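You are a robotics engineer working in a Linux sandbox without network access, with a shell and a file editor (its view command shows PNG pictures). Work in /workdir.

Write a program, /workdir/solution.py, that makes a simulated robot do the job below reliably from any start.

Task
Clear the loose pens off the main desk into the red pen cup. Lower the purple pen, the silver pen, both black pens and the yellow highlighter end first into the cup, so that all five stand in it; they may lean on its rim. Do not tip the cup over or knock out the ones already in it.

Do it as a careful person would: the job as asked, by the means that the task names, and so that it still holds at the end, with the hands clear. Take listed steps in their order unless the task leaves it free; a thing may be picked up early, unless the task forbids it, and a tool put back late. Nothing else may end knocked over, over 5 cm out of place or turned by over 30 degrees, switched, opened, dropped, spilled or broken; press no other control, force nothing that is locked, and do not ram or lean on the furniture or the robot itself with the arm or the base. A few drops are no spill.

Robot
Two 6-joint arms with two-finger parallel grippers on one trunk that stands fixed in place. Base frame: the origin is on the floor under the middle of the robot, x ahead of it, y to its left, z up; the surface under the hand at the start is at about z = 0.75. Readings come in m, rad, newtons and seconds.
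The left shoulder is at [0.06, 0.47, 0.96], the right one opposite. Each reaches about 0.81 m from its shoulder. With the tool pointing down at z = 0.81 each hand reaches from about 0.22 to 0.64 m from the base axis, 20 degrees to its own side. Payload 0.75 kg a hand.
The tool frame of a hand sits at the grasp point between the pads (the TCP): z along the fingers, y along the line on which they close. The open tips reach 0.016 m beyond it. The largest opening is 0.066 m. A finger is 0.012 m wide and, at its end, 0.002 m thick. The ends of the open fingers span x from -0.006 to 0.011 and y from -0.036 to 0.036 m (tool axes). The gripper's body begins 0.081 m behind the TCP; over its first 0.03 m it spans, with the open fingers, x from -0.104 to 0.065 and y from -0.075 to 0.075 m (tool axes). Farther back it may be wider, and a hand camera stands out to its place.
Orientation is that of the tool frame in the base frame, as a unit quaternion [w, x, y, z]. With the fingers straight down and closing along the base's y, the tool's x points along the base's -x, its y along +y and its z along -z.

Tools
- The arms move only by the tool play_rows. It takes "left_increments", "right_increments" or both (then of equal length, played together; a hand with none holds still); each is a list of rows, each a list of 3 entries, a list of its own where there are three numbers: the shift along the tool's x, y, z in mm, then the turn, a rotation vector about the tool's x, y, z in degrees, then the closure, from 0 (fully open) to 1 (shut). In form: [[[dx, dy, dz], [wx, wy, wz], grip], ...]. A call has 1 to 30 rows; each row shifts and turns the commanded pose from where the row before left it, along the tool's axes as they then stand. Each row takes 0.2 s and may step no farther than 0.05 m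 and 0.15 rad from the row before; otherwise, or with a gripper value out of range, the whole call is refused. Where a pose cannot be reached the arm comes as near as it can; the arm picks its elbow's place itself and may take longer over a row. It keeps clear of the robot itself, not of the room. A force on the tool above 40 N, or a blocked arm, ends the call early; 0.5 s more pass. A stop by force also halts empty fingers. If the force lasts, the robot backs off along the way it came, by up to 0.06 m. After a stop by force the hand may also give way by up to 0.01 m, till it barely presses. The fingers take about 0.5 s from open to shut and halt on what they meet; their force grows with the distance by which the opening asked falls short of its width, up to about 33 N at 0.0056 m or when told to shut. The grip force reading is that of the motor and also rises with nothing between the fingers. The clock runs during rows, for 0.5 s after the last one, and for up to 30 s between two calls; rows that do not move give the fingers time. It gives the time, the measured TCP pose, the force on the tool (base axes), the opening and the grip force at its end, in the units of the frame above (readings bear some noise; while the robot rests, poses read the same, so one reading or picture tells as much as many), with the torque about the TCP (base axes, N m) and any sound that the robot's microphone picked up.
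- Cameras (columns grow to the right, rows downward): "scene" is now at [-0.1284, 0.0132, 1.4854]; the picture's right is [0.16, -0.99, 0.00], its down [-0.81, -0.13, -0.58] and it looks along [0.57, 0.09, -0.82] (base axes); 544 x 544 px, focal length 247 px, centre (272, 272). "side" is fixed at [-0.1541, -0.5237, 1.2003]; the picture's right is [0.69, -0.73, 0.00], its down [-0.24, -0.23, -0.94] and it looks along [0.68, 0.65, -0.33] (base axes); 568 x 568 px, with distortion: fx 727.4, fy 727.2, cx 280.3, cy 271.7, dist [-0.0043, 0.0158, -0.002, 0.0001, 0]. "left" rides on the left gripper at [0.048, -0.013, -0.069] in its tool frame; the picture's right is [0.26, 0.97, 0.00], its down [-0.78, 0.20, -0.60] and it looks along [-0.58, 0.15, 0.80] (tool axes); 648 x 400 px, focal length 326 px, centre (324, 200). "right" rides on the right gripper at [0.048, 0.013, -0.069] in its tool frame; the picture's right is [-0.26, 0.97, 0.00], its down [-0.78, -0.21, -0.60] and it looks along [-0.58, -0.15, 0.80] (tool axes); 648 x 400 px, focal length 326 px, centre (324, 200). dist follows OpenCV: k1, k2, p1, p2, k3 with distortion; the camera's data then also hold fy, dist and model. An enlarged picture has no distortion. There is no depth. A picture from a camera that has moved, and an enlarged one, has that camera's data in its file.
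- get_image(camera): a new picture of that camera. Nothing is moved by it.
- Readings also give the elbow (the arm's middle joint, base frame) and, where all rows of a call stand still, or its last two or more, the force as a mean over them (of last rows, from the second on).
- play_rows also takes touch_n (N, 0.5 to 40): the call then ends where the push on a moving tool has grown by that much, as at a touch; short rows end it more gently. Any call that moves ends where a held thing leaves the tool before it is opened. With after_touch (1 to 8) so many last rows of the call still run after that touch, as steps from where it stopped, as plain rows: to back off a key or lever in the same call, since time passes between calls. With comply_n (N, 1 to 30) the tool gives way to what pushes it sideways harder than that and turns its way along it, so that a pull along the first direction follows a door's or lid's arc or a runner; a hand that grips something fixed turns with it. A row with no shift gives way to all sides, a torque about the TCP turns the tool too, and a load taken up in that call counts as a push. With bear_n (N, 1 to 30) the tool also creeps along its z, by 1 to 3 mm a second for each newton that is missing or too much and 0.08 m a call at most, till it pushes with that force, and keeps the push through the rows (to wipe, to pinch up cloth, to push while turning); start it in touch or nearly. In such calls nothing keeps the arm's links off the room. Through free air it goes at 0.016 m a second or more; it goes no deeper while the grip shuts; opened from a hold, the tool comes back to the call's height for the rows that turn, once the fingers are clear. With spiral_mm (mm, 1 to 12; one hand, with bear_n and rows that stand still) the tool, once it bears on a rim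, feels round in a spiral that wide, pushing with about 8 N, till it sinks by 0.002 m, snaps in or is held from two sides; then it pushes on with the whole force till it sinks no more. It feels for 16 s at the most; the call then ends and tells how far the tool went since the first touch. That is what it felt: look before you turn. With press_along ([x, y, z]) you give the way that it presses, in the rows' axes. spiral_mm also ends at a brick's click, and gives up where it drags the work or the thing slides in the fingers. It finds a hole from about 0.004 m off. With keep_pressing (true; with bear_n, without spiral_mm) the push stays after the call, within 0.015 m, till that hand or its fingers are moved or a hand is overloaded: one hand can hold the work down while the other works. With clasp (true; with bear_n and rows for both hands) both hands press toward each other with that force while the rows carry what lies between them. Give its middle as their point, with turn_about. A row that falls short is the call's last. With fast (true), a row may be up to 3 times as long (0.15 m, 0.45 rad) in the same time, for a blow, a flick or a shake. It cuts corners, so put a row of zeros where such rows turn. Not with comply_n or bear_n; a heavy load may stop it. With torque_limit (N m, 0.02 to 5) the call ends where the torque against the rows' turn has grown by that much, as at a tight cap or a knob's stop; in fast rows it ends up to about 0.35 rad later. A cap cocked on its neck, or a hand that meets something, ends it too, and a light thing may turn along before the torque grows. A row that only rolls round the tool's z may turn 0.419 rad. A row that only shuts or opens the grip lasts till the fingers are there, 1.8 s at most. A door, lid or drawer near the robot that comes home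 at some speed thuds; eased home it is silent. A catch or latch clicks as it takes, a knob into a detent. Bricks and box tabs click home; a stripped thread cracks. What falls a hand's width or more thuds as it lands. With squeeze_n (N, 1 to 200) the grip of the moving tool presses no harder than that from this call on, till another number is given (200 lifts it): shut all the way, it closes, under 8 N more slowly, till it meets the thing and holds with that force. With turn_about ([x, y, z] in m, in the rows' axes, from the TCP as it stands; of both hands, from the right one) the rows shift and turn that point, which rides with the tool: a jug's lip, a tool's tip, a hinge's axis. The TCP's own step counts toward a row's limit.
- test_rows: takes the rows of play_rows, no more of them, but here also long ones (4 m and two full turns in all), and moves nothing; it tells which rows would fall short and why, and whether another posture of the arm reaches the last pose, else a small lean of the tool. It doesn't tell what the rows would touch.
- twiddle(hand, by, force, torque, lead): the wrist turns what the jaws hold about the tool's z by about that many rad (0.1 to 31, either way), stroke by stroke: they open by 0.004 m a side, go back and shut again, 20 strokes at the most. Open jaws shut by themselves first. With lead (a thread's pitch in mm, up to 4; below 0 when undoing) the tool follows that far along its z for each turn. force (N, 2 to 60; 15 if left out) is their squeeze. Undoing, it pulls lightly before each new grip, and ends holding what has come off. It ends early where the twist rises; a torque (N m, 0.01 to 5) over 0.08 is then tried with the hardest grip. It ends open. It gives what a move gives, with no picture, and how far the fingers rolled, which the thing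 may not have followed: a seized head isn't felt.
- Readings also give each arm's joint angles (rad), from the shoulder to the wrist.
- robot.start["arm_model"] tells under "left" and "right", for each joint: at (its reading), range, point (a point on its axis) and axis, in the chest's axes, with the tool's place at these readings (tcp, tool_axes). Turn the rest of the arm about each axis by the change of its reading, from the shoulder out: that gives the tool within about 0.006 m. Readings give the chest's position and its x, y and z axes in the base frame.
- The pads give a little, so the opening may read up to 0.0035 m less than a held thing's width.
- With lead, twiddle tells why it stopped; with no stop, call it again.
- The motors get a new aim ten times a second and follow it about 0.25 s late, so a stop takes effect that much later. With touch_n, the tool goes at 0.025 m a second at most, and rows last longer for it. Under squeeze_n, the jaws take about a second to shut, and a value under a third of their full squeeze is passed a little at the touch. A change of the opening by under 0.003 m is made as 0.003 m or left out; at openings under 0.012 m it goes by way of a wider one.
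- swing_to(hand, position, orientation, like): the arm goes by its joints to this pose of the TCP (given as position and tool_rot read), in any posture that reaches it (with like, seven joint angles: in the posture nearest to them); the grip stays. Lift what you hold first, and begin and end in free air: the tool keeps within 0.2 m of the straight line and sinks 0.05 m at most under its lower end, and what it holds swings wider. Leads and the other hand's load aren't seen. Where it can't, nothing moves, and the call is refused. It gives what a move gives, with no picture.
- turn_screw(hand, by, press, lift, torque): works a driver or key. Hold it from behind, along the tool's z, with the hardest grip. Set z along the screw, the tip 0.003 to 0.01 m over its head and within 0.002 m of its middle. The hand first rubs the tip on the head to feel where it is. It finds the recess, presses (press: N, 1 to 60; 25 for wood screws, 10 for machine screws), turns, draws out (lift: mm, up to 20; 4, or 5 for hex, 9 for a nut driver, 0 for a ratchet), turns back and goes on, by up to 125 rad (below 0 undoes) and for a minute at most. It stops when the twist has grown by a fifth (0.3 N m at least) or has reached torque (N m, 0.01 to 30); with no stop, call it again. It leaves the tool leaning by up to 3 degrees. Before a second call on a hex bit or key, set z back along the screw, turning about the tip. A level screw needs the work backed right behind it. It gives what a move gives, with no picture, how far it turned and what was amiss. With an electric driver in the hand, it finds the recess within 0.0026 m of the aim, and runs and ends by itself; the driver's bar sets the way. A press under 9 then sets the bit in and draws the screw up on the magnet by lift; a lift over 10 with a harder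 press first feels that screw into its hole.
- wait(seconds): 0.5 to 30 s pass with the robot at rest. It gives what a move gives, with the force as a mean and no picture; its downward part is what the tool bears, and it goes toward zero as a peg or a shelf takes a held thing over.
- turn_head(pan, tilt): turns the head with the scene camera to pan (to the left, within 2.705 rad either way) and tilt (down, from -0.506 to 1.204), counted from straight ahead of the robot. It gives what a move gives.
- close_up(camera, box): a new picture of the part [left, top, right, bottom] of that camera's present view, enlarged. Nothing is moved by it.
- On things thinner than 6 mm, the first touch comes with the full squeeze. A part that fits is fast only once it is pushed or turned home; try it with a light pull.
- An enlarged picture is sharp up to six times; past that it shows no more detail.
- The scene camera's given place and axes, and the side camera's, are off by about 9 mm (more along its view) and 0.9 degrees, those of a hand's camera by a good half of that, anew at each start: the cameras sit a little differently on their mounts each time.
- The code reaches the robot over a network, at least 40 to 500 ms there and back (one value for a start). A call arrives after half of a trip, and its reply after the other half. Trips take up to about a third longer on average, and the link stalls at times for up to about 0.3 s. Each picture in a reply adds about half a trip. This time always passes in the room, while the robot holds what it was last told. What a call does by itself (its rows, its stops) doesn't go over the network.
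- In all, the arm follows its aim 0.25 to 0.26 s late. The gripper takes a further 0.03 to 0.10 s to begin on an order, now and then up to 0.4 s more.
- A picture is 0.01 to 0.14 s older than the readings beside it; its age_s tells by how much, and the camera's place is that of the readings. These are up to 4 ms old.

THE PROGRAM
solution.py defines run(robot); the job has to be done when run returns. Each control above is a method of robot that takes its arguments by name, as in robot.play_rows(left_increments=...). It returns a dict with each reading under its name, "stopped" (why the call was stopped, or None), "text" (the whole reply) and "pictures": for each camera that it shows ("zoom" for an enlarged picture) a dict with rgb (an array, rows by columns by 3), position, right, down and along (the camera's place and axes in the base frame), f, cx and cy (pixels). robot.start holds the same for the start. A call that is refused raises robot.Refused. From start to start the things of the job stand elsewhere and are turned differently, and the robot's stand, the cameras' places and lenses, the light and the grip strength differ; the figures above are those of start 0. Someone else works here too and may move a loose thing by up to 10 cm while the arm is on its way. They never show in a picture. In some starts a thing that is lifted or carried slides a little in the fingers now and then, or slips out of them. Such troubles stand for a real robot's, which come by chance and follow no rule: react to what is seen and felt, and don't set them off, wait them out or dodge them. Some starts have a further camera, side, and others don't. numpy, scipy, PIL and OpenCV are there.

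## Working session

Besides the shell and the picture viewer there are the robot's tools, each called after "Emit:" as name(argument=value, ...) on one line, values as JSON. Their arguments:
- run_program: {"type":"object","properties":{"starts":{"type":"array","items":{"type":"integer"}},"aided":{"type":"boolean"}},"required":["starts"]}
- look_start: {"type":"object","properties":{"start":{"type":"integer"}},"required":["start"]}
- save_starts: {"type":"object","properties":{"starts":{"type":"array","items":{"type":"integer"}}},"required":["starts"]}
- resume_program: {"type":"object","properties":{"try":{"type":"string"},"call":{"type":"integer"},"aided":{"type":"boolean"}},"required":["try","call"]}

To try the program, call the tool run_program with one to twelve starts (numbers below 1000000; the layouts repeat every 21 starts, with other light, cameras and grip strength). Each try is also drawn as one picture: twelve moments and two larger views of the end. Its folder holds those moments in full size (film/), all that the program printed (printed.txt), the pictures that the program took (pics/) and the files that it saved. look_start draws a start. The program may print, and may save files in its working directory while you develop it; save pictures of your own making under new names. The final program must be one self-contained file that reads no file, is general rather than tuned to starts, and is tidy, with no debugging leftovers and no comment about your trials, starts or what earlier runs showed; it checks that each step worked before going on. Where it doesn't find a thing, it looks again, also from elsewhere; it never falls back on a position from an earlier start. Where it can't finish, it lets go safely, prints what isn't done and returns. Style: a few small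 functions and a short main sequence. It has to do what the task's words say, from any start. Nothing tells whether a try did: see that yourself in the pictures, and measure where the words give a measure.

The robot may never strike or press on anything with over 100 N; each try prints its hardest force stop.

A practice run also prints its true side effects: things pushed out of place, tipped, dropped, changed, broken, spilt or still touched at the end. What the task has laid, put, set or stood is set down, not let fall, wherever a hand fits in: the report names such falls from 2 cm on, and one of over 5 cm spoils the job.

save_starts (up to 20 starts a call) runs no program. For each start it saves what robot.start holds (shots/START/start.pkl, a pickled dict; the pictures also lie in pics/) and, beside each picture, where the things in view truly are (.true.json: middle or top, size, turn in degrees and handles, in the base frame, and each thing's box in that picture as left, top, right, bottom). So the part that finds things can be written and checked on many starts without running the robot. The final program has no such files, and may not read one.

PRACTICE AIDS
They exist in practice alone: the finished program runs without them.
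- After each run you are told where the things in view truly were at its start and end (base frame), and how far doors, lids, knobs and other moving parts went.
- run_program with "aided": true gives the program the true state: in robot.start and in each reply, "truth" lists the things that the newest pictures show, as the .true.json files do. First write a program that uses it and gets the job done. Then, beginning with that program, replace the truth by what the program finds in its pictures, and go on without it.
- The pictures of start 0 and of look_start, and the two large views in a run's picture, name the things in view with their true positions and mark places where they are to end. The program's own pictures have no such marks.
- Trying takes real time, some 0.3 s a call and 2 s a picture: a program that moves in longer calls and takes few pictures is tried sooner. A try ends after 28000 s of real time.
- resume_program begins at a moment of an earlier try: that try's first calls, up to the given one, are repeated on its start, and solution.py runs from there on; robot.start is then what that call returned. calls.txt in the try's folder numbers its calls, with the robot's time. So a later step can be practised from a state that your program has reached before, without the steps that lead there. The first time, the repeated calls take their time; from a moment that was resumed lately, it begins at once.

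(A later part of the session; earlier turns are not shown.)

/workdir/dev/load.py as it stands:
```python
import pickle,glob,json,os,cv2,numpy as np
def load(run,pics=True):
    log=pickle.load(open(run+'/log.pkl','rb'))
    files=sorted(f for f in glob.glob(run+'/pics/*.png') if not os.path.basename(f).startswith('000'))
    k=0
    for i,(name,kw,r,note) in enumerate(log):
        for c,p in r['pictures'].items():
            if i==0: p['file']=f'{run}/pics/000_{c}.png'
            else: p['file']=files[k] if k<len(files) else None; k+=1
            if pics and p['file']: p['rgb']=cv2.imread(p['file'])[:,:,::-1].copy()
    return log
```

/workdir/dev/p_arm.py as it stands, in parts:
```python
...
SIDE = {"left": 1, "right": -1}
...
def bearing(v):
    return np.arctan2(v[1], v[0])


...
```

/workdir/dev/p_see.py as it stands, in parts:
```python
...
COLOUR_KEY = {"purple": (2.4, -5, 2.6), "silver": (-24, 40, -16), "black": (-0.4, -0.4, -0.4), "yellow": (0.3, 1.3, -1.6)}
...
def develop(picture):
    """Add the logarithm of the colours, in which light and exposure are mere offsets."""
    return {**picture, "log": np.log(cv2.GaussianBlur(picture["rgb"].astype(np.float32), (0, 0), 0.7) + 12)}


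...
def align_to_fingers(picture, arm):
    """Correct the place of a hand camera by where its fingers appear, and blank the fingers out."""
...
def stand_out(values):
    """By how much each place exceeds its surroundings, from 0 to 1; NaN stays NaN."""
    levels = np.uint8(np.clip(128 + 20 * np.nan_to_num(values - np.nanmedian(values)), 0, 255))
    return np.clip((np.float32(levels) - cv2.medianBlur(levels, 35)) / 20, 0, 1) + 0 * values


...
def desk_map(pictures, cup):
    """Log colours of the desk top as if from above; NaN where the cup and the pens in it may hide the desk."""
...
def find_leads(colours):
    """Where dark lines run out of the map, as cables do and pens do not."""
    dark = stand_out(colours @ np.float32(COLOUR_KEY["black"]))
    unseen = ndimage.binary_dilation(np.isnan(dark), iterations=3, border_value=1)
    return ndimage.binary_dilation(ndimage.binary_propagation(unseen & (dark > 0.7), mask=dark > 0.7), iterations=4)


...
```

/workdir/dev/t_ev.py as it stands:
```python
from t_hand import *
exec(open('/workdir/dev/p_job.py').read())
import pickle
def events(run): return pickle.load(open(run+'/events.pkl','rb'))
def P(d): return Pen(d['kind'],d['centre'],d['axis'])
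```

```bash
cd /workdir; for r in 013_start118 013_start114; do echo == $r; cat runs/$r/dbg.txt | cut -c1-330; done
```

```text
== 013_start118
SURVEY t 11 cup [475, -27] ypsbb true [489, -22] []
PLAN purple left stub 25 tilt 30 roll 0 at [0.373 0.146] az -12 cost 4.6 call 9
   offset [8, 0, -26] p7
 |p9 0.89 [19, -10] -2d |p10 0.94 [-8, 4] -1d |p11 0.89 [-4, 0] -0d |down [-1, 0, 1] F17 |p12 0.75 [-3, -1] -0d  !pick call 31 pic 12: stopped in row 1 (left hand): the force on the tool passed its limit at 52 N (the readings are from after the 
  !stow call 34 pic 12: stopped in row 1 (left hand): the force on the tool passed its limit at 52 N (the readings are from after the 
SURVEY t 68 cup [475, -27] ypsbb true [489, -22] []
PLAN purple left stub 25 tilt 20 roll 0 at [0.376 0.15 ] az -12 cost 4.7 call 41
   offset [0, -8, -29] p19
 |p21 0.84 [27, 10] -2d |p22 1.00 [-10, -1] -0d |p23 0.95 [-2, -2] -0d |down [0, -1, 0] F17 |p24 0.91 [-1, -1] -0d |gap 0.0091
   p25 held 0.85 d [-3, -6, -24] tip [-13, -7, 137] axis [-0.19 -0.03 -0.98] err [1, 0, -9]
 |down [0, 2, -3] F6 |released [([7, 2], 4)]
SURVEY t 164 cup [475, -27] ysbb true [489, -22] [([11, 1], 0)]
PLAN silver left stub 25 tilt 30 roll 0 at [0.368 0.071] az -8 cost 4.2 call 94
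   offset [4, -1, -27] p33
 |p35 0.70 [9, -9] -2d |p36 0.83 [-7, -1] -0d |p37 0.81 [-1, 3] -2d |down [0, -1, 2] F11 |p38 0.83 [4, 1] -1d |gap 0.0091
   p39 held 0.86 d [-4, -3, -27] tip [-16, -3, 130] axis [-0.18 -0.03 -0.98] err [-2, 0, -10]
 |down [1, -1, -1] F5 |released [([23, 4], 0), ([9, 0], 9)]
SURVEY t 255 cup [476, -27] ybb true [491, -22] [([16, 3], 0), ([9, -10], 0)]
PLAN black right stub 25 tilt 30 roll 0 at [ 0.326 -0.275] az 0 cost 4.4 call 144
   offset [4, 10, -11] p47
 |p49 0.43 [22, -20] -6d |p50 0.52 [-3, 5] -0d |p51 0.53 [-1, 1] -0d |p52 0.51 [1, 1] -0d |down [0, 1, 2] F22 |p53 0.45 [-2, 3] -1d  !pick call 167 pic 53: stopped in row 1 (right hand): the force on the tool passed its limit at 58 N (the readings are from after the
  !stow call 170 pic 53: stopped in row 1 (right hand): the force on the tool passed its limit at 58 N (the readings are from after the
SURVEY t 313 cup [476, -27] ybb true [491, -22] [([16, 3], 0), ([9, -10], 0)]
PLAN black right stub 25 tilt 38 roll 0 at [ 0.328 -0.278] az -8 cost 4.2 call 177
   offset [7, 6, -11] p60
 |p62 0.32 [27, -11] -6d |p63 0.44 [-7, 3] 1d |p64 0.40 [0, 0] -0d |down [0, -1, 4] F13 |p65 0.52 [-5, 2] -0d |gap 0.0092
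   p66 held 0.92 d [-3, 4, -22] tip [-8, 2, 139] axis [-0.17  0.   -0.99] err [9, 0, -12]
 |down [0, -3, -6] F5 |released [([11, 5], 0), ([20, -6], 0), ([-4, -4], 2)]
SURVEY t 398 cup [476, -27] yb true [491, -22] [([11, 5], 0), ([20, -6], 0), ([6, -4], 0)]
PLAN black right stub 25 tilt 10 roll 0 at [ 0.291 -0.232] az 32 cost 5.8 call 224
   offset [9, 9, -7] p74
 |p76 0.90 [-1, -13] -3d |p77 0.94 [2, 4] -0d |p78 0.95 [0, 0] -0d |down [1, 0, -1] F28 |p79 0.93 [2, 0] -0d  !pick call 248 pic 79: stopped in row 1 (right hand): the force on the tool passed its limit at 50 N (the readings are from after the
  !stow call 251 pic 79: stopped in row 1 (right hand): the force on the tool passed its limit at 50 N (the readings are from after the
SURVEY t 458 cup [476, -27] yb true [491, -22] [([11, 5], 0), ([20, -6], 0), ([6, -4], 0)]
PLAN black right stub 25 tilt 20 roll -7 at [ 0.293 -0.236] az 32 cost 6.8 call 258
   offset [8, 16, -14] p86
 |p88 0.96 [-1, -22] -3d |p89 0.95 [-1, 0] -0d |p90 0.90 [3, 2] -0d |p91 0.88 [0, 1] -0d |down [1, 0, 2] F23 |p92 0.76 [0, 1] -0d |gap 0.0091
   p93 held 0.90 d [-1, 12, -19] tip [-9, 10, 139] axis [-0.2   0.01 -0.98] err [2, 1, -1]
   p94 held 0.96 d [0, 0, -2] tip [-7, 0, 164] axis [-0.19  0.02 -0.98] err [1, 0, -3]
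 |down [1, 0, 2] F9 |released [([12, 6], 0), ([22, -7], 0), ([2, -2], 1), ([10, -7], 0)]
SURVEY t 560 cup [476, -27] y true [491, -22] [([12, 6], 0), ([22, -6], 0), ([2, -2], 1), ([10, -7], 0)]
PLAN yellow right stub 19 tilt 30 roll 0 at [ 0.391 -0.126] az 0 cost 3.5 call 314
   offset [7, 11, -14] p104
 |p106 0.69 [14, -17] -3d |p107 0.77 [0, 1] -0d |p108 0.73 [-2, 4] -2d |p109 0.64 [0, 0] -0d |down [0, 0, 3] F8 |p110 0.56 [-3, 3] -3d |gap 0.014
   p111 held 0.80 d [-4, 4, -19] tip [-18, 2, 138] axis [-0.28 -0.05 -0.96] err [2, -1, -4]
 |down [2, 0, 1] F8 |released [([19, 12], 0), ([24, -7], 0), ([10, 6], 1), ([12, -8], 0), ([1, -2], 1)]
SURVEY t 655 cup [482, -25]  true [497, -20] [([13, 11], 1), ([24, -6], 0), ([-1, 3], 1), ([11, -6], 0), ([-9, -9], 1)]
SEARCH t 698 cup [482, -25]  true [497, -20] [([13, 11], 1), ([24, -6], 0), ([-1, 3], 1), ([11, -6], 0), ([-9, -9], 1)]
== 013_start114
SURVEY t 10 cup [479, 17] ypsbb true [487, 25] []
PLAN purple left stub 25 tilt 20 roll 0 at [0.471 0.181] az -16 cost 4.9 call 9
   offset [12, 8, 1] p7
 |p9 0.97 [-10, 7] 1d |p10 0.91 [5, 1] -0d |p11 0.83 [1, 0] -0d |down [1, 0, 1] F5 |p12 0.67 [0, 2] -2d |gap 0.0092
   p13 held 0.96 d [0, -8, -12] tip [-10, -7, 145] axis [-0.17 -0.   -0.99] err [1, 0, -5]
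 |down [-1, 0, -4] F6 |released [([-2, -1], 1)]
SURVEY t 97 cup [479, 17] ysbb true [487, 25] [([11, 0], 0)]
PLAN silver left stub 25 tilt 30 roll 0 at [0.344 0.081] az 8 cost 4.1 call 60
   offset [10, 10, 2] p21
 |p23 0.90 [-1, 12] -0d |p24 0.94 [1, -1] -0d |p25 0.93 [2, 0] -0d |down [0, 0, -1] F16 |p26 0.89 [7, 0] -0d  !pick call 83 pic 26: stopped in row 1 (left hand): the force on the tool passed its limit at 40 N (the readings are from after the 
  !stow call 86 pic 26: stopped in row 1 (left hand): the force on the tool passed its limit at 40 N (the readings are from after the 
SURVEY t 152 cup [479, 17] ysbb true [487, 25] [([11, 0], 0)]
PLAN silver left stub 25 tilt 38 roll 0 at [0.343 0.087] az 4 cost 4.6 call 93
   offset [8, 10, 3] p33
 |p35 0.85 [-3, 11] 3d |p36 0.90 [3, -2] -0d |p37 0.87 [10, 0] -0d |down [0, -1, -1] F14 |p38 0.90 [4, -1] -0d |gap 0.0092
   p39 held 0.93 d [1, -5, 0] tip [-9, -3, 154] axis [-0.22 -0.01 -0.98] err [2, 0, -5]
 |down [0, 1, -3] F6 |released [([22, 2], 0), ([0, 1], 1)]
SURVEY t 235 cup [479, 17] ybb true [487, 25] [([12, 4], 0), ([11, -6], 0)]
PLAN black right stub 25 tilt 30 roll 0 at [ 0.407 -0.196] az -20 cost 4.0 call 144
   offset [11, 16, -19] p47
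 |p49 0.42 [10, -7] 3d |p50 0.46 [-3, -3] -1d  !trace_lying call 157 pic 51: the pen is not where it was
  !pick call 157 pic 51: the pen is not where it was
  !stow call 160 pic 51: the pen is not where it was
SURVEY t 274 cup [479, 17] ybb true [487, 25] [([12, 4], 0), ([11, -6], 0)]
PLAN black right stub 25 tilt 30 roll 0 at [ 0.347 -0.166] az 4 cost 4.0 call 167
   offset [10, 16, -15] p58
 |p60 0.56 [8, -9] 3d |p61 0.56 [-4, 0] -2d |p62 0.49 [-2, 0] -0d |down [0, 1, 1] F13 |p63 0.39 [-2, 1] -0d |gap 0.0088
  !insert call 189 pic 63: stopped in row 7 (right hand): the held thing left the tool; the commanded pose is now the measured one
  !stow call 192 pic 63: stopped in row 7 (right hand): the held thing left the tool; the commanded pose is now the measured one
SURVEY t 324 cup [479, 17] ybb true [487, 25] [([12, 4], 0), ([11, -6], 0)]
PLAN black right stub 25 tilt 30 roll 0 at [ 0.336 -0.134] az -4 cost 4.0 call 199
   offset [10, 16, -15] p70
 |p72 0.39 [8, -9] 6d |p73 0.51 [-5, -1] -0d |p74 0.47 [-2, -1] -0d |down [-2, -1, -1] F12 |p75 0.39 [0, 1] -0d  !pick call 220 pic 75: stopped in row 1 (right hand): the force on the tool passed its limit at 54 N (the readings are from after the
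  !stow call 223 pic 75: stopped in row 1 (right hand): the force on the tool passed its limit at 54 N (the readings are from after the
SURVEY t 373 cup [479, 17] ybb true [487, 25] [([12, 4], 0), ([11, -6], 0)]
PLAN black right stub 25 tilt 30 roll 0 at [ 0.424 -0.29 ] az -16 cost 4.1 call 230
   offset [11, 16, -18] p84
 |p86 0.46 [12, -7] -0d |p87 0.50 [-4, -3] 3d |p88 0.46 [-1, 0] -0d |down [1, 1, 1] F13 |p89 0.39 [-1, 0] 1d |gap 0.0092
   p90 held 0.93 d [-1, 8, -15] tip [-9, 5, 139] axis [-0.2  -0.01 -0.98] err [-4, 0, -5]
 |down [1, -1, -4] F6 |released [([13, 7], 0), ([11, -12], 0), ([10, -2], 1)]
SURVEY t 449 cup [481, 16] yb true [489, 24] [([10, 15], 0), ([12, -4], 0), ([13, 6], 0)]
PLAN black right stub 25 tilt 38 roll 0 at [ 0.336 -0.137] az -8 cost 4.5 call 281
   offset [10, 13, -17] p100
 |p102 0.35 [10, -6] 2d |p103 0.30 [-6, -3] -0d |p104 0.34 [0, 1] -2d |down [0, -4, 0] F15 |p105 0.41 [-2, 2] -0d |gap 0.0088
   p106 held 0.92 d [-3, 4, -18] tip [-17, 8, 139] axis [-0.22  0.   -0.97] err [-2, 0, -7]
   p107 held 0.96 d [0, 0, 0] tip [-13, 3, 161] axis [-0.22  0.01 -0.98] err [-2, 1, -8]
 |down [2, 1, -2] F5 |released [([11, 14], 0), ([12, -9], 0), ([10, 1], 4), ([22, 6], 1)]
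SURVEY t 529 cup [483, 15] y true [491, 23] [([10, 14], 0), ([11, -8], 0), ([8, 5], 1), ([18, 7], 1)]
PLAN yellow right stub 19 tilt 20 roll 0 at [ 0.408 -0.129] az 28 cost 4.2 call 334
   offset [9, 18, -20] p117
 |p119 0.98 [-1, -11] 2d |p120 0.96 [-2, 1] -0d |p121 0.90 [-1, 0] -0d |down [0, -2, 1] F11 |p122 0.68 [-1, 1] -0d |gap 0.0139
   p123 held 0.82 d [-2, 13, -27] tip [-14, 7, 132] axis [-0.22 -0.07 -0.97] err [-1, 0, -6]
   p124 held 0.97 d [0, -2, 2] tip [-9, -6, 160] axis [-0.23 -0.11 -0.97] err [0, 0, -4]
 |down [2, -2, -1] F5 |released [([10, 17], 0), ([21, -7], 0), ([6, 9], 1), ([18, 7], 1), ([3, -3], 1)]
SURVEY t 615 cup [491, 16]  true [500, 24] [([9, 17], 0), ([18, -6], 0), ([5, 8], 1), ([17, 6], 1), ([1, -5], 0)]
SEARCH t 656 cup [491, 16] pb true [500, 24] [([9, 17], 0), ([18, -6], 0), ([5, 8], 1), ([17, 6], 1), ([1, -5], 0)]
  !plan_grasp call 396 pic 133: neither hand reaches it
SURVEY t 656 cup [491, 16]  true [500, 24] [([9, 17], 0), ([18, -6], 0), ([5, 8], 1), ([17, 6], 1), ([1, -5], 0)]
SEARCH t 656 cup [491, 16] pb true [500, 24] [([9, 17], 0), ([18, -6], 0), ([5, 8], 1), ([17, 6], 1), ([1, -5], 0)]
  !plan_grasp call 401 pic 138: neither hand reaches it
SURVEY t 656 cup [491, 16]  true [500, 24] [([9, 17], 0), ([18, -6], 0), ([5, 8], 1), ([17, 6], 1), ([1, -5], 0)]
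SEARCH t 656 cup [491, 16] pb true [500, 24] [([9, 17], 0), ([18, -6], 0), ([5, 8], 1), ([17, 6], 1), ([1, -5], 0)]
  !plan_grasp call 406 pic 143: neither hand reaches it
SURVEY t 656 cup [491, 16]  true [500, 24] [([9, 17], 0), ([18, -6], 0), ([5, 8], 1), ([17, 6], 1), ([1, -5], 0)]
SEARCH t 656 cup [491, 16] pb true [500, 24] [([9, 17], 0), ([18, -6], 0), ([5, 8], 1), ([17, 6], 1), ([1, -5], 0)]
  !plan_grasp call 411 pic 148: neither hand reaches it
SURVEY t 656 cup [491, 16]  true [500, 24] [([9, 17], 0), ([18, -6], 0), ([5, 8], 1), ([17, 6], 1), ([1, -5], 0)]
SEARCH t 656 cup [491, 16] pb true [500, 24] [([9, 17], 0), ([18, -6], 0), ([5, 8], 1), ([17, 6], 1), ([1, -5], 0)]
  !plan_grasp call 416 pic 153: neither hand reaches it
SURVEY t 656 cup [491, 16]  true [500, 24] [([9, 17], 0), ([18, -6], 0), ([5, 8], 1), ([17, 6], 1), ([1, -5], 0)]
SEARCH t 656 cup [491, 16] b true [500, 24] [([9, 17], 0), ([18, -6], 0), ([5, 8], 1), ([17, 6], 1), ([1, -5], 0)]
  !plan_grasp call 421 pic 158: neither hand reaches it
SURVEY t 656 cup [491, 16]  true [500, 24] [([9, 17], 0), ([18, -6], 0), ([5, 8], 1), ([17, 6], 1), ([1, -5], 0)]
SEARCH t 656 cup [491, 16] pb true [500, 24] [([9, 17], 0), ([18, -6], 0), ([5, 8], 1), ([17, 6], 1), ([1, -5], 0)]
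  !plan_grasp call 426 pic 163: neither hand reaches it
SURVEY t 656 cup [491, 16]  true [500, 24] [([9, 17], 0), ([18, -6], 0), ([5, 8], 1), ([17, 6], 1), ([1, -5], 0)]
SEARCH t 656 cup [491, 16] b true [500, 24] [([9, 17], 0), ([18, -6], 0), ([5, 8], 1), ([17, 6], 1), ([1, -5], 0)]
  !plan_grasp call 431 pic 168: neither hand reaches it
SURVEY t 656 cup [491, 16]  true [500, 24] [([9, 17], 0), ([18, -6], 0), ([5, 8], 1), ([17, 6], 1), ([1, -5], 0)]
SEARCH t 656 cup [491, 16] pb true [500, 24] [([9, 17], 0), ([18, -6], 0), ([5, 8], 1), ([17, 6], 1), ([1, -5], 0)]
  !plan_grasp call 436 pic 173: neither hand reaches it
SURVEY t 656 cup [491, 16]  true [500, 24] [([9, 17], 0), ([18, -6], 0), ([5, 8], 1), ([17, 6], 1), ([1, -5], 0)]
SEARCH t 656 cup [491, 16] b true [500, 24] [([9, 17], 0), ([18, -6], 0), ([5, 8], 1), ([17, 6], 1), ([1, -5], 0)]
  !plan_grasp call 441 pic 178: neither hand reaches it
SURVEY t 656 cup [491, 16]  true [500, 24] [([9, 17], 0), ([18, -6], 0), ([5, 8], 1), ([17, 6], 1), ([1, -5], 0)]
SEARCH t 794 cup [491, 16] bs true [500, 24] [([9, 17], 0), ([18, -6], 0), ([5, 8], 1), ([17, 6], 1), ([1, -5], 0)]
PLAN silver left stub 25 tilt 20 roll 0 at [0.487 0.192] az 76 cost 4.8 call 454
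   offset [13, 8, -5] p189
  !trace_lying call 463 pic 191: the pen is not where it was
  !pick call 463 pic 191: the pen is not where it was
  !stow call 465 pic 191: the pen is not where it was
```

```bash
cd /workdir; for r in 013_start108 013_start121; do echo == $r; cat runs/$r/dbg.txt | cut -c1-300 | grep -v "^SURVEY" | head -48; done; cat dev/calls.py; cat dev/tags.py
```

```text
== 013_start108
PLAN purple left stub 25 tilt 20 roll 7 at [0.412 0.223] az -16 cost 5.6 call 9
   offset [5, -6, -9] p5
 |p7 0.99 [5, -1] -0d |p8 0.95 [-1, 2] -1d |p9 0.88 [-1, 0] -0d |down [-1, 0, 2] F17 |p10 0.71 [-2, -1] -0d |gap 0.0082
   p11 held 0.80 d [-1, -2, -5] tip [-13, -1, 153] axis [-0.22  0.   -0.98] err [-7, 1, 5]
 |down [0, -2, 15] F6 |released [([12, -2], 10)]
PLAN silver left stub 25 tilt 38 roll 0 at [0.403 0.11 ] az 4 cost 5.5 call 56
   offset [5, -4, -10] p17
 |p19 0.93 [-9, -4] -2d |p20 0.84 [2, 1] -0d |p21 0.89 [2, 0] -0d |down [1, -1, 1] F12 |p22 0.90 [-1, 2] -2d |gap 0.0094
   p23 held 0.66 d [-3, -1, -19] tip [-15, -1, 137] axis [-0.18  0.01 -0.98] err [-6, 1, -4]
 |down [-1, -2, -2] F5 |released [([24, -6], 1), ([9, -3], 1)]
PLAN black right stub 25 tilt 30 roll 0 at [ 0.409 -0.113] az -28 cost 4.1 call 103
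   offset [-11, 6, -19] p31
 |p33 0.59 [28, 13] -3d |p34 0.58 [-8, -3] 1d |p35 0.63 [-2, 0] -0d |down [0, 0, 3] F10 |p36 0.70 [-5, 1] -0d |gap 0.0094
   p37 held 0.91 d [-4, 3, -21] tip [-14, 1, 137] axis [-0.21 -0.   -0.98] err [2, 1, -5]
 |down [0, 0, -3] F6 |released [([13, 2], 0), ([20, -11], 0), ([4, -2], 1)]
PLAN black right stub 25 tilt 38 roll 0 at [ 0.399 -0.238] az 4 cost 4.8 call 150
   offset [-7, 1, -13] p43
 |p45 0.70 [18, 11] -0d |p46 0.62 [-9, -2] 1d |p47 0.58 [-2, 0] -0d |down [1, 3, 1] F14 |p48 0.52 [-4, 1] -2d |gap 0.0094
   p49 held 0.93 d [-3, -2, -12] tip [-18, 1, 147] axis [-0.25  0.02 -0.97] err [-4, -1, 3]
 |down [0, 3, 5] F9 |released [([14, 11], 0), ([11, -19], 0), ([10, -8], 1), ([11, 2], 1)]
PLAN yellow right stub 19 tilt 38 roll 7 at [ 0.422 -0.06 ] az -12 cost 5.5 call 195
   offset [-7, 2, -14] p57
 |p59 0.65 [23, 13] -3d |p60 0.58 [-11, -3] -2d |p61 0.57 [0, -1] -2d |down [-1, 2, 8] F8 |p62 0.45 [-13, -2] 6d |p63 0.55 [1, 0] -0d |down [1, 0, 7] F11 |p64 0.48 [-13, 1] -0d |p65 0.54 [-1, 1] -1d |down [0, 0, 8] F12 |p66 0.46 [-13, 0] 1d  !pick call 229 pic 66: the fingers did not come down astri
  !stow call 232 pic 66: the fingers did not come down astride the pen
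PLAN yellow right stub 19 tilt 38 roll 7 at [ 0.422 -0.06 ] az -12 cost 5.5 call 239
   offset [-7, 2, -13] p73
 |p75 0.65 [22, 12] -3d |p76 0.58 [-10, -2] -2d |p77 0.55 [0, -1] -2d |down [-1, 2, 7] F10 |p78 0.43 [-13, -3] 7d |p79 0.54 [0, 0] -2d |down [0, 2, 8] F11 |p80 0.42 [-14, -1] 2d |p81 0.51 [1, -1] -0d |down [1, 1, 8] F12 |p82 0.45 [-15, 0] 2d  !pick call 275 pic 82: the fingers did not come down astr
  !stow call 278 pic 82: the fingers did not come down astride the pen
PLAN yellow right stub 19 tilt 38 roll 7 at [ 0.422 -0.06 ] az -12 cost 5.5 call 285
   offset [-9, 4, -18] p89
 |p91 0.62 [24, 11] -3d |p92 0.59 [-10, -2] -2d |p93 0.55 [0, -1] -2d |down [0, 1, 8] F9 |p94 0.45 [-13, 0] -0d |p95 0.53 [0, 0] -2d |down [-1, 1, 8] F12 |p96 0.44 [-13, -1] 2d |p97 0.53 [1, 0] -0d |down [0, 0, 8] F8 |p98 0.46 [-14, 0] 2d  !pick call 319 pic 98: the fingers did not come down astride
  !stow call 322 pic 98: the fingers did not come down astride the pen
PLAN yellow left stub 19 tilt 38 roll 0 at [ 0.422 -0.06 ] az -12 cost 8.5 call 329
   offset [4, -5, -10] p103
 |p105 0.65 [1, -3] -2d |p106 0.69 [-1, 2] -0d |p107 0.65 [-1, 0] -0d |down [2, -3, 5] F9 |p108 0.55 [-8, 0] -0d |p109 0.66 [0, 0] -0d |down [2, -2, 5] F9 |p110 0.54 [-8, 0] -0d |p111 0.65 [1, 0] -0d |down [0, -2, 4] F10 |p112 0.55 [-9, 0] -0d  !pick call 365 pic 112: the fingers did not come down a
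  !stow call 368 pic 112: the fingers did not come down astride the pen
PLAN yellow right stub 19 tilt 30 roll 13 at [ 0.422 -0.06 ] az -12 cost 6.7 call 375
   offset [-11, 8, -22] p119
 |p121 0.70 [23, 6] -2d |p122 0.69 [-8, -2] -1d |p123 0.65 [-1, -1] -0d |down [-2, 1, 8] F12 |p124 0.53 [-10, 1] -1d |gap 0.0124
   p125 held 0.68 d [-2, 17, -31] tip [-11, 16, 127] axis [-0.19  0.1  -0.98] err [3, 1, -11]
   p126 held 0.82 d [0, -1, 0] tip [-9, 4, 157] axis [-0.21  0.08 -0.98] err [3, 1, -11]
 |down [-2, 1, -6] F6 |released [([13, 14], 0), ([11, -20], 0), ([12, -9], 0), ([23, 2], 0), ([1, 0], 3)]
SEARCH t 777 cup [473, 30] pb true [477, 28] [([12, 15], 0), ([13, -17], 0), ([11, -8], 0), ([22, 3], 0), ([0, 3], 0)]
  !plan_grasp call 430 pic 135: neither hand reaches it
SEARCH t 777 cup [473, 30] pb true [477, 28] [([12, 15], 0), ([13, -17], 0), ([11, -8], 0), ([22, 3], 0), ([0, 3], 0)]
  !plan_grasp call 435 pic 140: neither hand reaches it
SEARCH t 777 cup [473, 30] pb true [477, 28] [([12, 15], 0), ([13, -17], 0), ([11, -8], 0), ([22, 3], 0), ([0, 3], 0)]
  !plan_grasp call 440 pic 145: neither hand reaches it
== 013_start121
PLAN purple left stub 25 tilt 30 roll 0 at [0.396 0.173] az 8 cost 4.0 call 9
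   offset [16, -7, -2] p7
 |p9 0.93 [-13, 7] -0d |p10 0.93 [4, 2] -0d |p11 0.88 [2, 0] -0d |down [-1, -1, -2] F17 |p12 0.77 [2, 1] -0d |gap 0.0092
   p13 held 0.96 d [1, -10, -8] tip [-11, -8, 147] axis [-0.21  0.   -0.98] err [-4, -2, 2]
   p14 held 0.95 d [0, 0, 0] tip [-11, -1, 161] axis [-0.2  -0.01 -0.98] err [-4, -1, 3]
 |down [1, -2, 2] F8 |released [([6, -2], 1)]
PLAN silver left stub 25 tilt 38 roll -13 at [0.447 0.134] az 4 cost 18.2 call 63
   offset [14, -7, -3] p22
 |p24 0.98 [-14, 7] 2d |p25 0.95 [3, 0] -0d |p26 0.93 [4, 0] -0d |down [1, -2, 2] F14 |p27 0.97 [0, 0] -0d |gap 0.0086
   p28 held 0.86 d [0, -13, -15] tip [-9, -11, 140] axis [-0.2   0.   -0.98] err [-2, -1, -1]
   p29 held 0.90 d [0, 0, -1] tip [-11, -1, 157] axis [-0.2  -0.   -0.98] err [-3, -1, -1]
 |down [0, -1, -1] F6 |released [([13, -8], 1), ([4, -1], 1)]
PLAN black right stub 25 tilt 38 roll 0 at [ 0.405 -0.227] az 12 cost 5.4 call 114
   offset [6, -2, 0] p35
 |p37 0.64 [-9, 6] -0d |p38 0.61 [0, -1] -0d |p39 0.55 [0, 0] -2d |down [0, 2, -1] F11 |p40 0.47 [1, -1] -2d |gap 0.0092
   p41 held 0.96 d [-2, -4, -6] tip [-14, -3, 152] axis [-0.25 -0.   -0.97] err [-5, -1, 5]
 |down [1, 2, 6] F9 |released [([13, -7], 1), ([6, 14], 0), ([10, 3], 1)]
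  !plan_grasp call 159 pic 46: neither hand reaches it
  !plan_grasp call 163 pic 50: neither hand reaches it
  !plan_grasp call 167 pic 54: neither hand reaches it
  !plan_grasp call 171 pic 58: neither hand reaches it
  !plan_grasp call 175 pic 62: neither hand reaches it
PLAN yellow right stub 19 tilt 30 roll 0 at [ 0.409 -0.042] az -4 cost 3.7 call 180
   offset [10, -5, 1] p67
 |p69 0.79 [-8, 13] -2d |p70 0.65 [0, -5] -0d |p71 0.67 [1, 1] -3d |down [-1, 1, 4] F9 |p72 0.60 [-4, -1] -2d |gap 0.014
   p73 held 0.84 d [-2, -6, -3] tip [-15, -7, 153] axis [-0.25  0.   -0.97] err [-9, -3, 1]
 |down [0, 0, 2] F10 |released [([14, -9], 1), ([9, 16], 0), ([23, 9], 0), ([7, 2], 1)]
PLAN black right stub 25 tilt 30 roll 0 at [ 0.345 -0.127] az -8 cost 4.0 call 226
   offset [9, -3, -3] p79
 |p81 0.53 [-5, 11] -2d |p82 0.47 [-2, -2] -0d |p83 0.47 [0, -1] -0d |down [-1, 1, 1] F10 |p84 0.50 [-1, -1] -0d |gap 0.0092
   p85 held 0.94 d [-2, -2, -6] tip [-10, -4, 152] axis [-0.22  0.   -0.98] err [-6, -2, 2]
 |down [-1, 1, 2] F7 |released [([12, -15], 0), ([6, 17], 0), ([2, 0], 1), ([23, 10], 0), ([14, -3], 0)]
SEARCH t 576 cup [481, 69] p true [489, 66] [([12, -15], 0), ([6, 16], 0), ([2, 0], 1), ([23, 10], 0), ([14, -3], 0)]
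PLAN purple left stub 25 tilt 30 roll -7 at [0.598 0.245] az 64 cost 5.2 call 281
   offset [14, -8, -9] p97
  !trace_lying call 289 pic 99: the pen is not where it was
  !pick call 289 pic 99: the pen is not where it was
  !stow call 292 pic 99: the pen is not where it was
SEARCH t 610 cup [481, 69] p true [489, 66] [([12, -15], 0), ([6, 16], 0), ([2, 0], 1), ([23, 10], 0), ([14, -3], 0)]
PLAN purple left stub 25 tilt 30 roll -7 at [0.6   0.244] az 64 cost 5.2 call 302
   offset [14, -8, -9] p108
  !trace_lying call 310 pic 110: the pen is not where it was
  !pick call 310 pic 110: the pen is not where it was
  !let_go call 312 pic 110: out of reach
  !stow call 312 pic 110: out of reach
SEARCH t 660 cup [481, 69] p true [489, 66] [([12, -15], 0), ([6, 16], 0), ([2, 0], 1), ([23, 10], 0), ([14, -3], 0)]
PLAN purple left stub 25 tilt 20 roll -7 at [0.599 0.242] az 64 cost 5.9 call 322
   offset [15, -10, -14] p119
import sys; sys.path.insert(0,'/workdir/dev')
from load import *
from scipy.spatial.transform import Rotation as R
np.set_printoptions(precision=1,suppress=True,linewidth=220)
run,a,b=sys.argv[1:4]
log=load(run,False)
for i in range(int(a),min(int(b)+1,len(log))):
    name,kw,r,n=log[i]
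    if 'left_position' not in r: print(i,name,kw.get('camera'),n['tag']); continue
    h=kw.get('hand') or ('left' if 'left_increments' in kw else 'right')
    rows=kw.get(h+'_increments',[]); w,x,y,z=r[h+'_tool_rot']
    print(i,name,n['tag'],h,len(rows),'cl',round(rows[-1][2],2) if rows else '',f"t {r['t']:.1f}",np.array(r[h+'_position'])*1e3,R.from_quat([x,y,z,w]).as_matrix()[:,2].round(2).tolist(),'F',np.array(r[h+'_ft_force']),'gap',r[h+'_finger_gap'],r[h+'_grasp_force'],np.delete(r[h+'_joint angles'],2).round(2).tolist(),(r['stopped'] or '')[:60])
import sys; sys.path.insert(0,'/workdir/dev')
from load import *; from mont import mont
run,cols,h,*sel=sys.argv[1:]
log=load(run,False); ims=[];lab=[]; k=0
pics=[(n.get('tag',''),c,p['file']) for name,kw,r,n in log[1:] for c,p in r['pictures'].items()]
if not sel:
    print([(i,t,c) for i,(t,c,f) in enumerate(pics)]); sys.exit()
idx=[]
for s in sel:
    if s[0].isdigit():
        a,_,b=s.partition('-'); idx+=list(range(int(a),int(b or a)+1))
    else:
        t,_,c=s.partition(':'); idx+=[i for i,p in enumerate(pics) if p[0]==t and (not c or (p[1]=='zoom')==(c=='z'))]
mont([pics[i][2] for i in idx],int(cols),'v/a.png',int(h),[f'{i} {pics[i][0]}' for i in idx])
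```

```bash
cd /workdir; python3 dev/calls.py runs/013_start118 22 34; grep -n "def pick" -A32 dev/old/p_job.py | head -60
```

```text
22 play_rows move left 5 cl 0.61 t 43.9 [397.3 132.5 794.3] [0.49, -0.14, -0.86] F [-4.9  4.3  6.2] gap 0.026 0.1 [0.91, 0.5, 1.93, -0.87, 0.4, 1.4] 
23 get_image left sight_lying
24 play_rows move left 4 cl 0.61 t 45.8 [407.5 132.2 792.4] [0.48, -0.14, -0.87] F [-9.  10.7  4.3] gap 0.026 0.0 [0.89, 0.52, 1.9, -0.83, 0.4, 1.35] 
25 play_rows descend left 4 cl 0.61 t 47.3 [407.7 132.3 780.5] [0.48, -0.13, -0.87] F [-6.   8.4  6.7] gap 0.026 0.0 [0.89, 0.55, 1.89, -0.86, 0.39, 1.38] 
26 play_rows descend left 4 cl 0.61 t 48.8 [407.9 132.2 776.7] [0.48, -0.13, -0.87] F [-5.4  7.4  6.7] gap 0.026 0.0 [0.89, 0.56, 1.89, -0.88, 0.39, 1.4] 
27 play_rows descend left 4 cl 0.61 t 50.4 [408.3 131.8 772.5] [0.48, -0.13, -0.87] F [-6.   5.5  6.8] gap 0.026 0.0 [0.89, 0.57, 1.89, -0.9, 0.38, 1.42] 
28 play_rows descend left 4 cl 0.61 t 51.9 [408.2 131.8 769.3] [0.48, -0.13, -0.87] F [-8.   8.2  9.2] gap 0.0261 0.7 [0.89, 0.58, 1.89, -0.92, 0.38, 1.44] 
29 play_rows descend left 4 cl 0.61 t 53.4 [408.6 131.3 769.4] [0.48, -0.13, -0.87] F [-12.1  12.3  17.3] gap 0.0267 2.0 [0.89, 0.58, 1.89, -0.93, 0.38, 1.46] 
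30 get_image left sight_lying
31 play_rows grip left 3 cl 1.0 t 54.8 [410.4 133.1 769.9] [0.49, -0.13, -0.86] F [-0.2  1.   1.9] gap 0.0196 0.0 [0.89, 0.58, 1.89, -0.94, 0.38, 1.46] stopped in row 1 (left hand): the force on the tool passed i
32 play_rows grip left 3 cl 0.55 t 56.3 [409.5 132.5 769.7] [0.48, -0.13, -0.87] F [ 0.2 -0.2 -0.5] gap 0.0296 0.1 [0.89, 0.58, 1.89, -0.92, 0.38, 1.44] 
33 play_rows move left 9 cl 0.55 t 58.8 [384.7 138.8 814.9] [0.49, -0.13, -0.86] F [  9.  -10.2  -9.3] gap 0.0296 0.0 [0.93, 0.43, 1.97, -0.82, 0.45, 1.37] 
34 play_rows move left 10 cl 0.55 t 61.5 [382.8 138.7 939.1] [0.49, -0.13, -0.86] F [-0.4  0.7 -9.5] gap 0.0296 0.0 [0.93, 0.17, 1.86, -0.48, 0.74, 0.97] 
30:def pick(arm, grasp):
31-    """Close in on the pen by sight, feel for the desk, grip and lift. Gives the grasp as it was made."""
32-    arm.grip(grasp.pen.width + FINGER_ROOM)
33-    arm.swing(*grasp.overhead(HOVER))
34-    for back, slack in ((HOVER, 0.035), (0.05, 0.016)):
35-        arm.move(*grasp.pose(back))
36-        grasp = sight_lying(arm, grasp, slack)
37-    for _ in range(3):
38-        pos, rot = grasp.pose()
39-        arm.move(pos + 0.014 * UP, rot, step=0.01)
40-        arm.press(0.035, force=6)
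41-        grasp = replace(grasp, pen=grasp.pen.moved(UP * (arm.pos - pos)[2], np.eye(3)))
42-        grasp = sight_lying(arm, grasp, 0.014)
43-        miss = np.abs((grasp.pose()[0] - arm.pos) @ arm.rot)
44-        if miss[0] < 0.007 and miss[1] < 0.0045:
45-            break
46-        arm.move(*grasp.pose(0.04), step=0.01)
47-    else:
48-        raise Trouble("the fingers did not come down astride the pen")
49-    arm.grip(0)
50-    if abs(arm.gap - grasp.pen.width) > 0.0045:
51-        raise Trouble("the fingers did not close on the pen")
52-    arm.move(arm.pos + UP * (CARRY_HEIGHT - arm.pos[2]))
53-    return grasp
54-
55-
56-def sight_held(head, arm, idle, held, scene):
57-    """The held pen in the tool frame and the cup, as the head and the idle hand see them together."""
58-    cameras = "head", idle.hand
59-    overview, witness = pictures = look_at_cup(head, scene.cup), idle.look()
60-    cup = locate_cup(overview, scene.cup, on_desk=True)
61-    witness["position"] = witness["position"] + cup - locate_cup(witness, cup, on_desk=False)
62-    expected = held.moved(arm.pos, arm.rot)
```

```bash
cd /workdir; python3 dev/calls.py runs/013_start108 205 222 | cut -c1-170; python3 dev/tags.py runs/013_start108 2 400 60 61 62 108
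```

```text
205 play_rows grip right 3 cl 0.55 t 381.9 [313.9 -51.  862.5] [0.62, -0.03, -0.78] F [-0.3  1.3  4.2] gap 0.0299 0.1 [1.28, 0.52, 1.67, -0.83, 0.96, 2.02] 
206 play_rows move right 9 cl 0.55 t 384.4 [409.1 -48.9 809.1] [0.62, -0.06, -0.78] F [ -9.5 -14.4   5.1] gap 0.0299 0.0 [1.09, 0.74, 1.46, -0.86, 0.87, 1.96] 
207 get_image right sight_lying
208 play_rows move right 5 cl 0.55 t 386.5 [422.5 -52.1 788.2] [0.61, -0.09, -0.78] F [ -9.2 -16.7   4.6] gap 0.0299 0.1 [1.07, 0.81, 1.41, -0.86, 0.87, 1.97] 
209 get_image right sight_lying
210 play_rows move right 5 cl 0.55 t 388.6 [441.7 -57.2 789. ] [0.62, -0.12, -0.78] F [-11.3 -19.    3.8] gap 0.0299 0.1 [1.04, 0.83, 1.35, -0.85, 0.9, 1.96] 
211 play_rows descend right 4 cl 0.55 t 390.1 [441.4 -56.6 779.2] [0.61, -0.12, -0.78] F [ -8.4 -12.8   6.7] gap 0.0299 0.0 [1.04, 0.86, 1.34, -0.86, 0.89, 1.97] 
212 play_rows descend right 4 cl 0.55 t 391.6 [441.6 -56.5 775.2] [0.61, -0.12, -0.78] F [-6.1 -7.7  5.7] gap 0.0299 0.0 [1.03, 0.86, 1.34, -0.86, 0.89, 1.97] 
213 play_rows descend right 4 cl 0.55 t 393.1 [441.5 -56.5 773.6] [0.61, -0.12, -0.78] F [-6.6 -7.8  8.3] gap 0.0303 0.7 [1.03, 0.87, 1.34, -0.86, 0.88, 1.98] 
214 get_image right sight_lying
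215 play_rows move right 5 cl 0.55 t 395.1 [424.8 -53.6 788.7] [0.62, -0.12, -0.78] F [ 9.8 16.4 -9.3] gap 0.0299 0.0 [1.07, 0.82, 1.38, -0.85, 0.91, 1.99] 
216 get_image right sight_lying
217 play_rows move right 4 cl 0.55 t 397.0 [445.1 -57.9 790.7] [0.61, -0.12, -0.78] F [-12.1 -16.1   5.6] gap 0.0299 0.1 [1.03, 0.83, 1.34, -0.84, 0.9, 1.94] 
218 play_rows descend right 4 cl 0.55 t 398.5 [445.  -57.1 782.4] [0.61, -0.12, -0.78] F [-1.2 -1.7  4.8] gap 0.0299 0.1 [1.03, 0.85, 1.34, -0.85, 0.89, 1.96] 
219 play_rows descend right 4 cl 0.55 t 400.0 [444.1 -58.7 775.8] [0.61, -0.12, -0.78] F [ -6.6 -11.    4.9] gap 0.0299 0.0 [1.03, 0.86, 1.34, -0.85, 0.89, 1.97] 
220 play_rows descend right 4 cl 0.55 t 401.6 [444.2 -59.3 773.4] [0.61, -0.12, -0.78] F [ -8.8 -13.2   6.6] gap 0.0303 0.9 [1.03, 0.87, 1.34, -0.86, 0.89, 1.97] 
221 play_rows descend right 4 cl 0.55 t 403.1 [444.2 -58.2 773.4] [0.61, -0.12, -0.78] F [-12.1 -19.6  10.7] gap 0.0311 1.9 [1.03, 0.87, 1.34, -0.86, 0.89, 1.97] 
222 get_image right sight_lying
```

View /workdir/v/a.png

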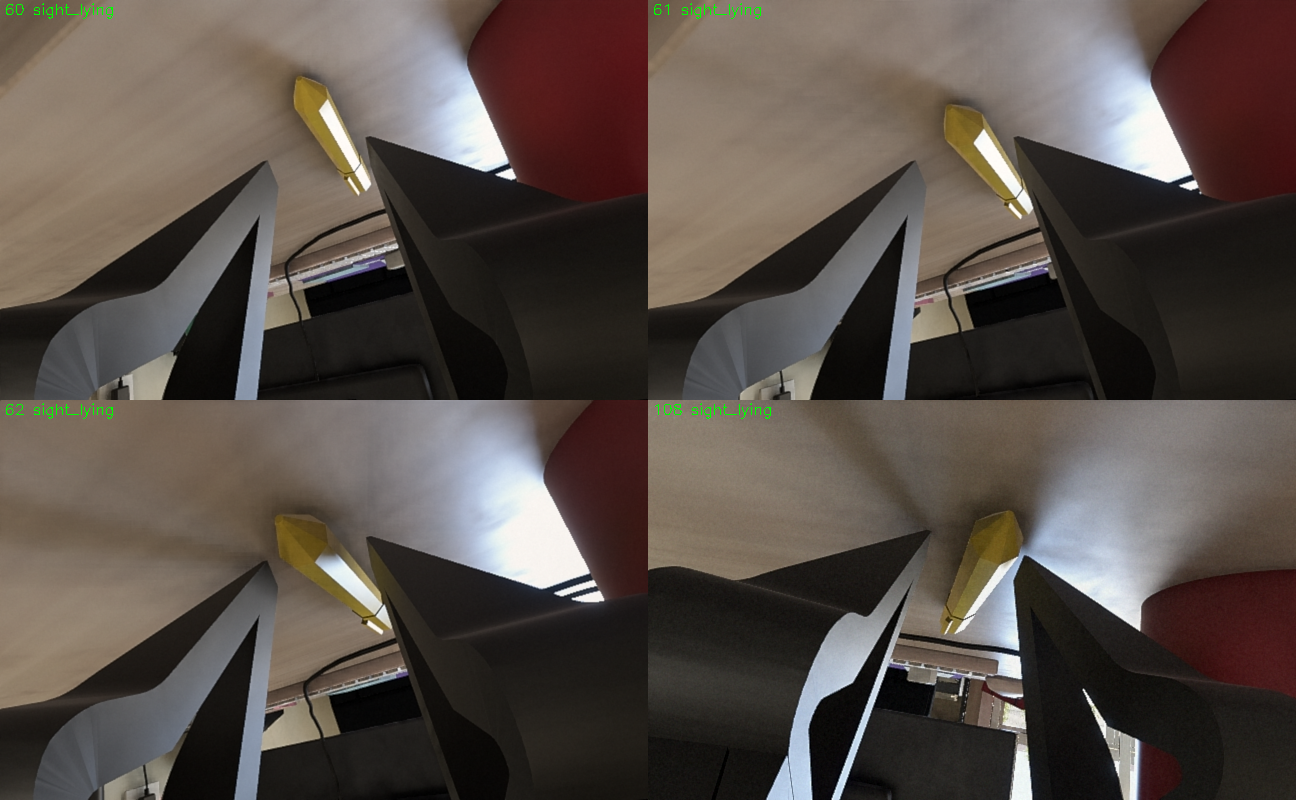

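```bash
cd /workdir; grep -n "^SURVEY" runs/013_start121/dbg.txt | cut -c1-60 | head -12; cat > dev/t_e1.py <<'E'
from t_ev import *
for run in sys.argv[1:]:
    seen=set()
    for name,a,b,args,err,r in events(run):
        if name in('survey','search'):
            sc=r or args[1]; s=(name,[(p['kind'][0],p['centre'][:2].round(2).tolist(),int(np.degrees(bearing(p['axis'])))) for p in sc['pens']])
            if str(s) not in seen: print(b,s)
            seen.add(str(s))
E
cd dev; python3 t_e1.py ../runs/013_start121 ../runs/013_start114 | cut -c1-220; cd ..; python3 dev/tags.py runs/013_start114 3 300 49-51 63 103 104
```

```text
1:SURVEY t 12 cup [462, 67] ypsbb true [470, 64] []
8:SURVEY t 116 cup [463, 67] ysbb true [470, 64] [([11, -1],
15:SURVEY t 211 cup [462, 67] ybb true [470, 64] [([13, -7],
21:SURVEY t 303 cup [462, 67] ybb true [470, 64] [([13, -7],
23:SURVEY t 303 cup [462, 67] ybb true [470, 64] [([13, -7],
25:SURVEY t 303 cup [462, 67] ybb true [470, 64] [([13, -7],
27:SURVEY t 303 cup [462, 67] ybb true [470, 64] [([13, -7],
29:SURVEY t 303 cup [462, 67] ybb true [470, 64] [([13, -7],
31:SURVEY t 303 cup [462, 67] ybb true [470, 64] [([13, -7],
37:SURVEY t 436 cup [474, 67] b true [482, 64] [([14, -7], 1
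43:SURVEY t 531 cup [481, 69]  true [489, 66] [([12, -15], 0
50:SURVEY t 610 cup [481, 69]  true [489, 66] [([12, -15], 0
9 ('survey', [('y', [0.47, -0.05], 176), ('p', [0.46, 0.18], 8), ('s', [0.52, 0.14], 4), ('b', [0.47, -0.21], 12), ('b', [0.64, -0.09], 92)])
63 ('survey', [('y', [0.47, -0.05], 176), ('s', [0.52, 0.14], 4), ('b', [0.47, -0.21], 12), ('b', [0.64, -0.09], 92)])
114 ('survey', [('y', [0.47, -0.05], 176), ('b', [0.47, -0.21], 12), ('b', [0.64, -0.09], 92)])
160 ('survey', [('y', [0.47, -0.05], 176), ('b', [0.64, -0.09], 92), ('b', [0.67, -0.21], 124)])
226 ('survey', [('b', [0.41, -0.14], 172)])
273 ('survey', [])
281 ('search', [])
9 ('survey', [('y', [0.46, -0.1], 28), ('p', [0.54, 0.16], 164), ('s', [0.41, 0.09], 8), ('b', [0.42, -0.16], 4), ('b', [0.47, -0.22], 160)])
60 ('survey', [('y', [0.46, -0.1], 28), ('s', [0.41, 0.09], 8), ('b', [0.42, -0.16], 4), ('b', [0.47, -0.22], 160)])
93 ('survey', [('y', [0.46, -0.1], 28), ('s', [0.41, 0.09], 4), ('b', [0.42, -0.16], 4), ('b', [0.47, -0.22], 160)])
144 ('survey', [('y', [0.46, -0.1], 28), ('b', [0.42, -0.16], 4), ('b', [0.47, -0.22], 160)])
167 ('survey', [('y', [0.46, -0.1], 28), ('b', [0.42, -0.16], 4), ('b', [0.49, -0.31], 164)])
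199 ('survey', [('y', [0.46, -0.1], 28), ('b', [0.41, -0.14], 176), ('b', [0.49, -0.31], 164)])
230 ('survey', [('y', [0.46, -0.1], 28), ('b', [0.4, -0.15], 172), ('b', [0.49, -0.31], 164)])
281 ('survey', [('y', [0.46, -0.1], 28), ('b', [0.4, -0.15], 172)])
334 ('survey', [('y', [0.46, -0.1], 28)])
389 ('survey', [])
397 ('search', [])
```

View /workdir/v/a.png

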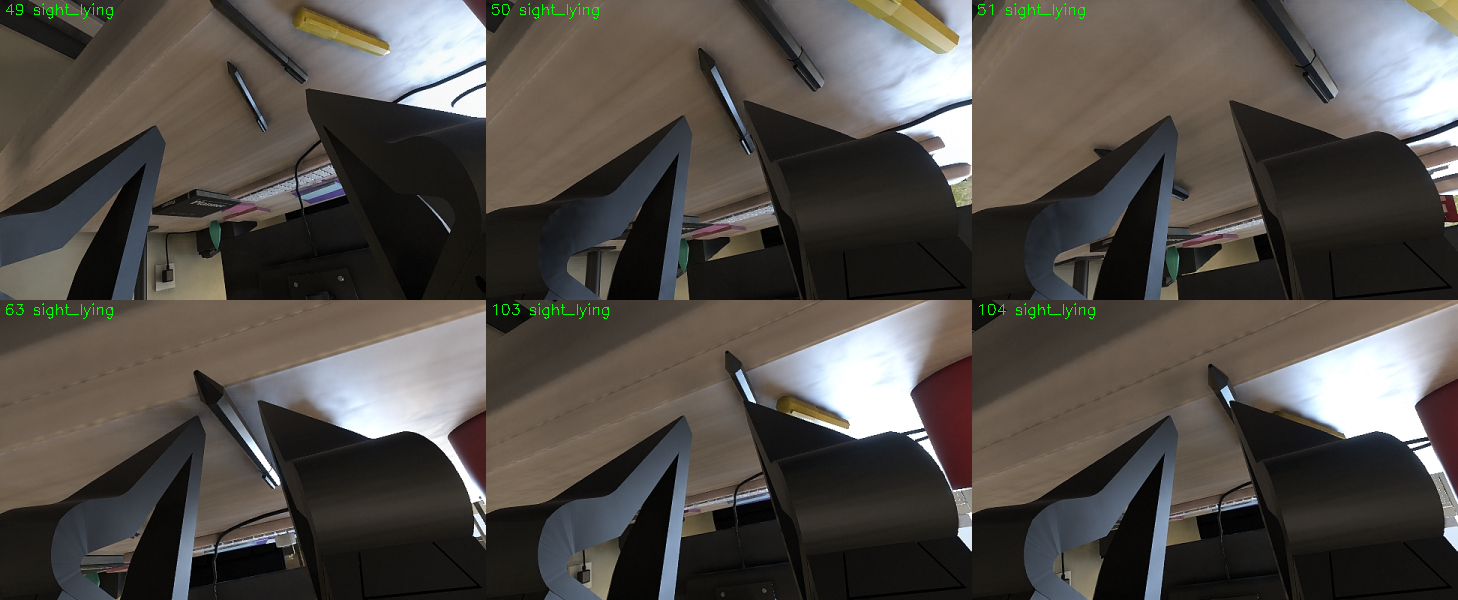

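```bash
cd /workdir/dev; cat load.py; cat > rp.py <<'E'
"""Replay helpers on logged runs."""
from t_ev import *
import glob,types
from PIL import Image
def pic(p): return develop({**{k:(np.array(v) if isinstance(v,list) else v) for k,v in p.items()},'rgb':np.array(Image.open(p['file']).convert('RGB'))})
def maps(run):
    log=load(run,False); seen=set()
    for name,a,b,args,err,r in events(run):
        if name=='survey' and r:
            t=[l[2]['t'] for l in log[:b] if 't' in l[2]][-1]
            if t in seen: continue
            seen.add(t); yield b,r,desk_map([pic(log[i][2]['pictures']['zoom']) for i in(b-2,b-1)],r['cup']),log[b-1][2].get('truth')
def show(c): return np.nan_to_num(np.exp(c)-12).clip(0,255).astype(np.uint8)[::-1,::-1,::-1].copy()
def grey(e): return np.repeat(np.uint8(np.nan_to_num(np.float32(e))*255)[::-1,::-1,None],3,2)
def hand_views(run):
    log=load(run,False); arms={h:types.SimpleNamespace(hand=h,mount_votes=0.0) for h in SIDE}; ev={a-1:(args,err,r) for name,a,b,args,err,r in events(run) if name=='trace_lying'}; k=-1
    for i,(name,kw,r,n) in enumerate(log):
        if 'left_position' in r:
            for h,a in arms.items():
                w,x,y,z=r[h+'_tool_rot']; a.pos=np.array(r[h+'_position']); a.rot=Rotation.from_quat([x,y,z,w]).as_matrix(); a.gap=r[h+'_finger_gap']
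        if i: k+=len(r['pictures'])
        if name=='get_image' and kw['camera'] in SIDE:
            h=kw['camera']; yield k,n['tag'],align_to_fingers(pic(r['pictures'][h]),arms[h]),arms[h],ev.get(i)
E
cat > t_m.py <<'E'
from rp import *
b,r,c,T=next(maps(sys.argv[1])); d=stand_out(c@np.float32(COLOUR_KEY['black']))
cv2.imwrite('/workdir/v/a.png',np.vstack([show(c),np.maximum(grey(d)//2,grey(find_leads(c))*np.uint8([0,0,1]))]))
E
python3 t_m.py ../runs/013_start121
```

```text
import pickle,glob,json,os,cv2,numpy as np
def load(run,pics=True):
    log=pickle.load(open(run+'/log.pkl','rb'))
    files=sorted(f for f in glob.glob(run+'/pics/*.png') if not os.path.basename(f).startswith('000'))
    k=0
    for i,(name,kw,r,note) in enumerate(log):
        for c,p in r['pictures'].items():
            if i==0: p['file']=f'{run}/pics/000_{c}.png'
            else: p['file']=files[k] if k<len(files) else None; k+=1
            if pics and p['file']: p['rgb']=cv2.imread(p['file'])[:,:,::-1].copy()
    return log
```

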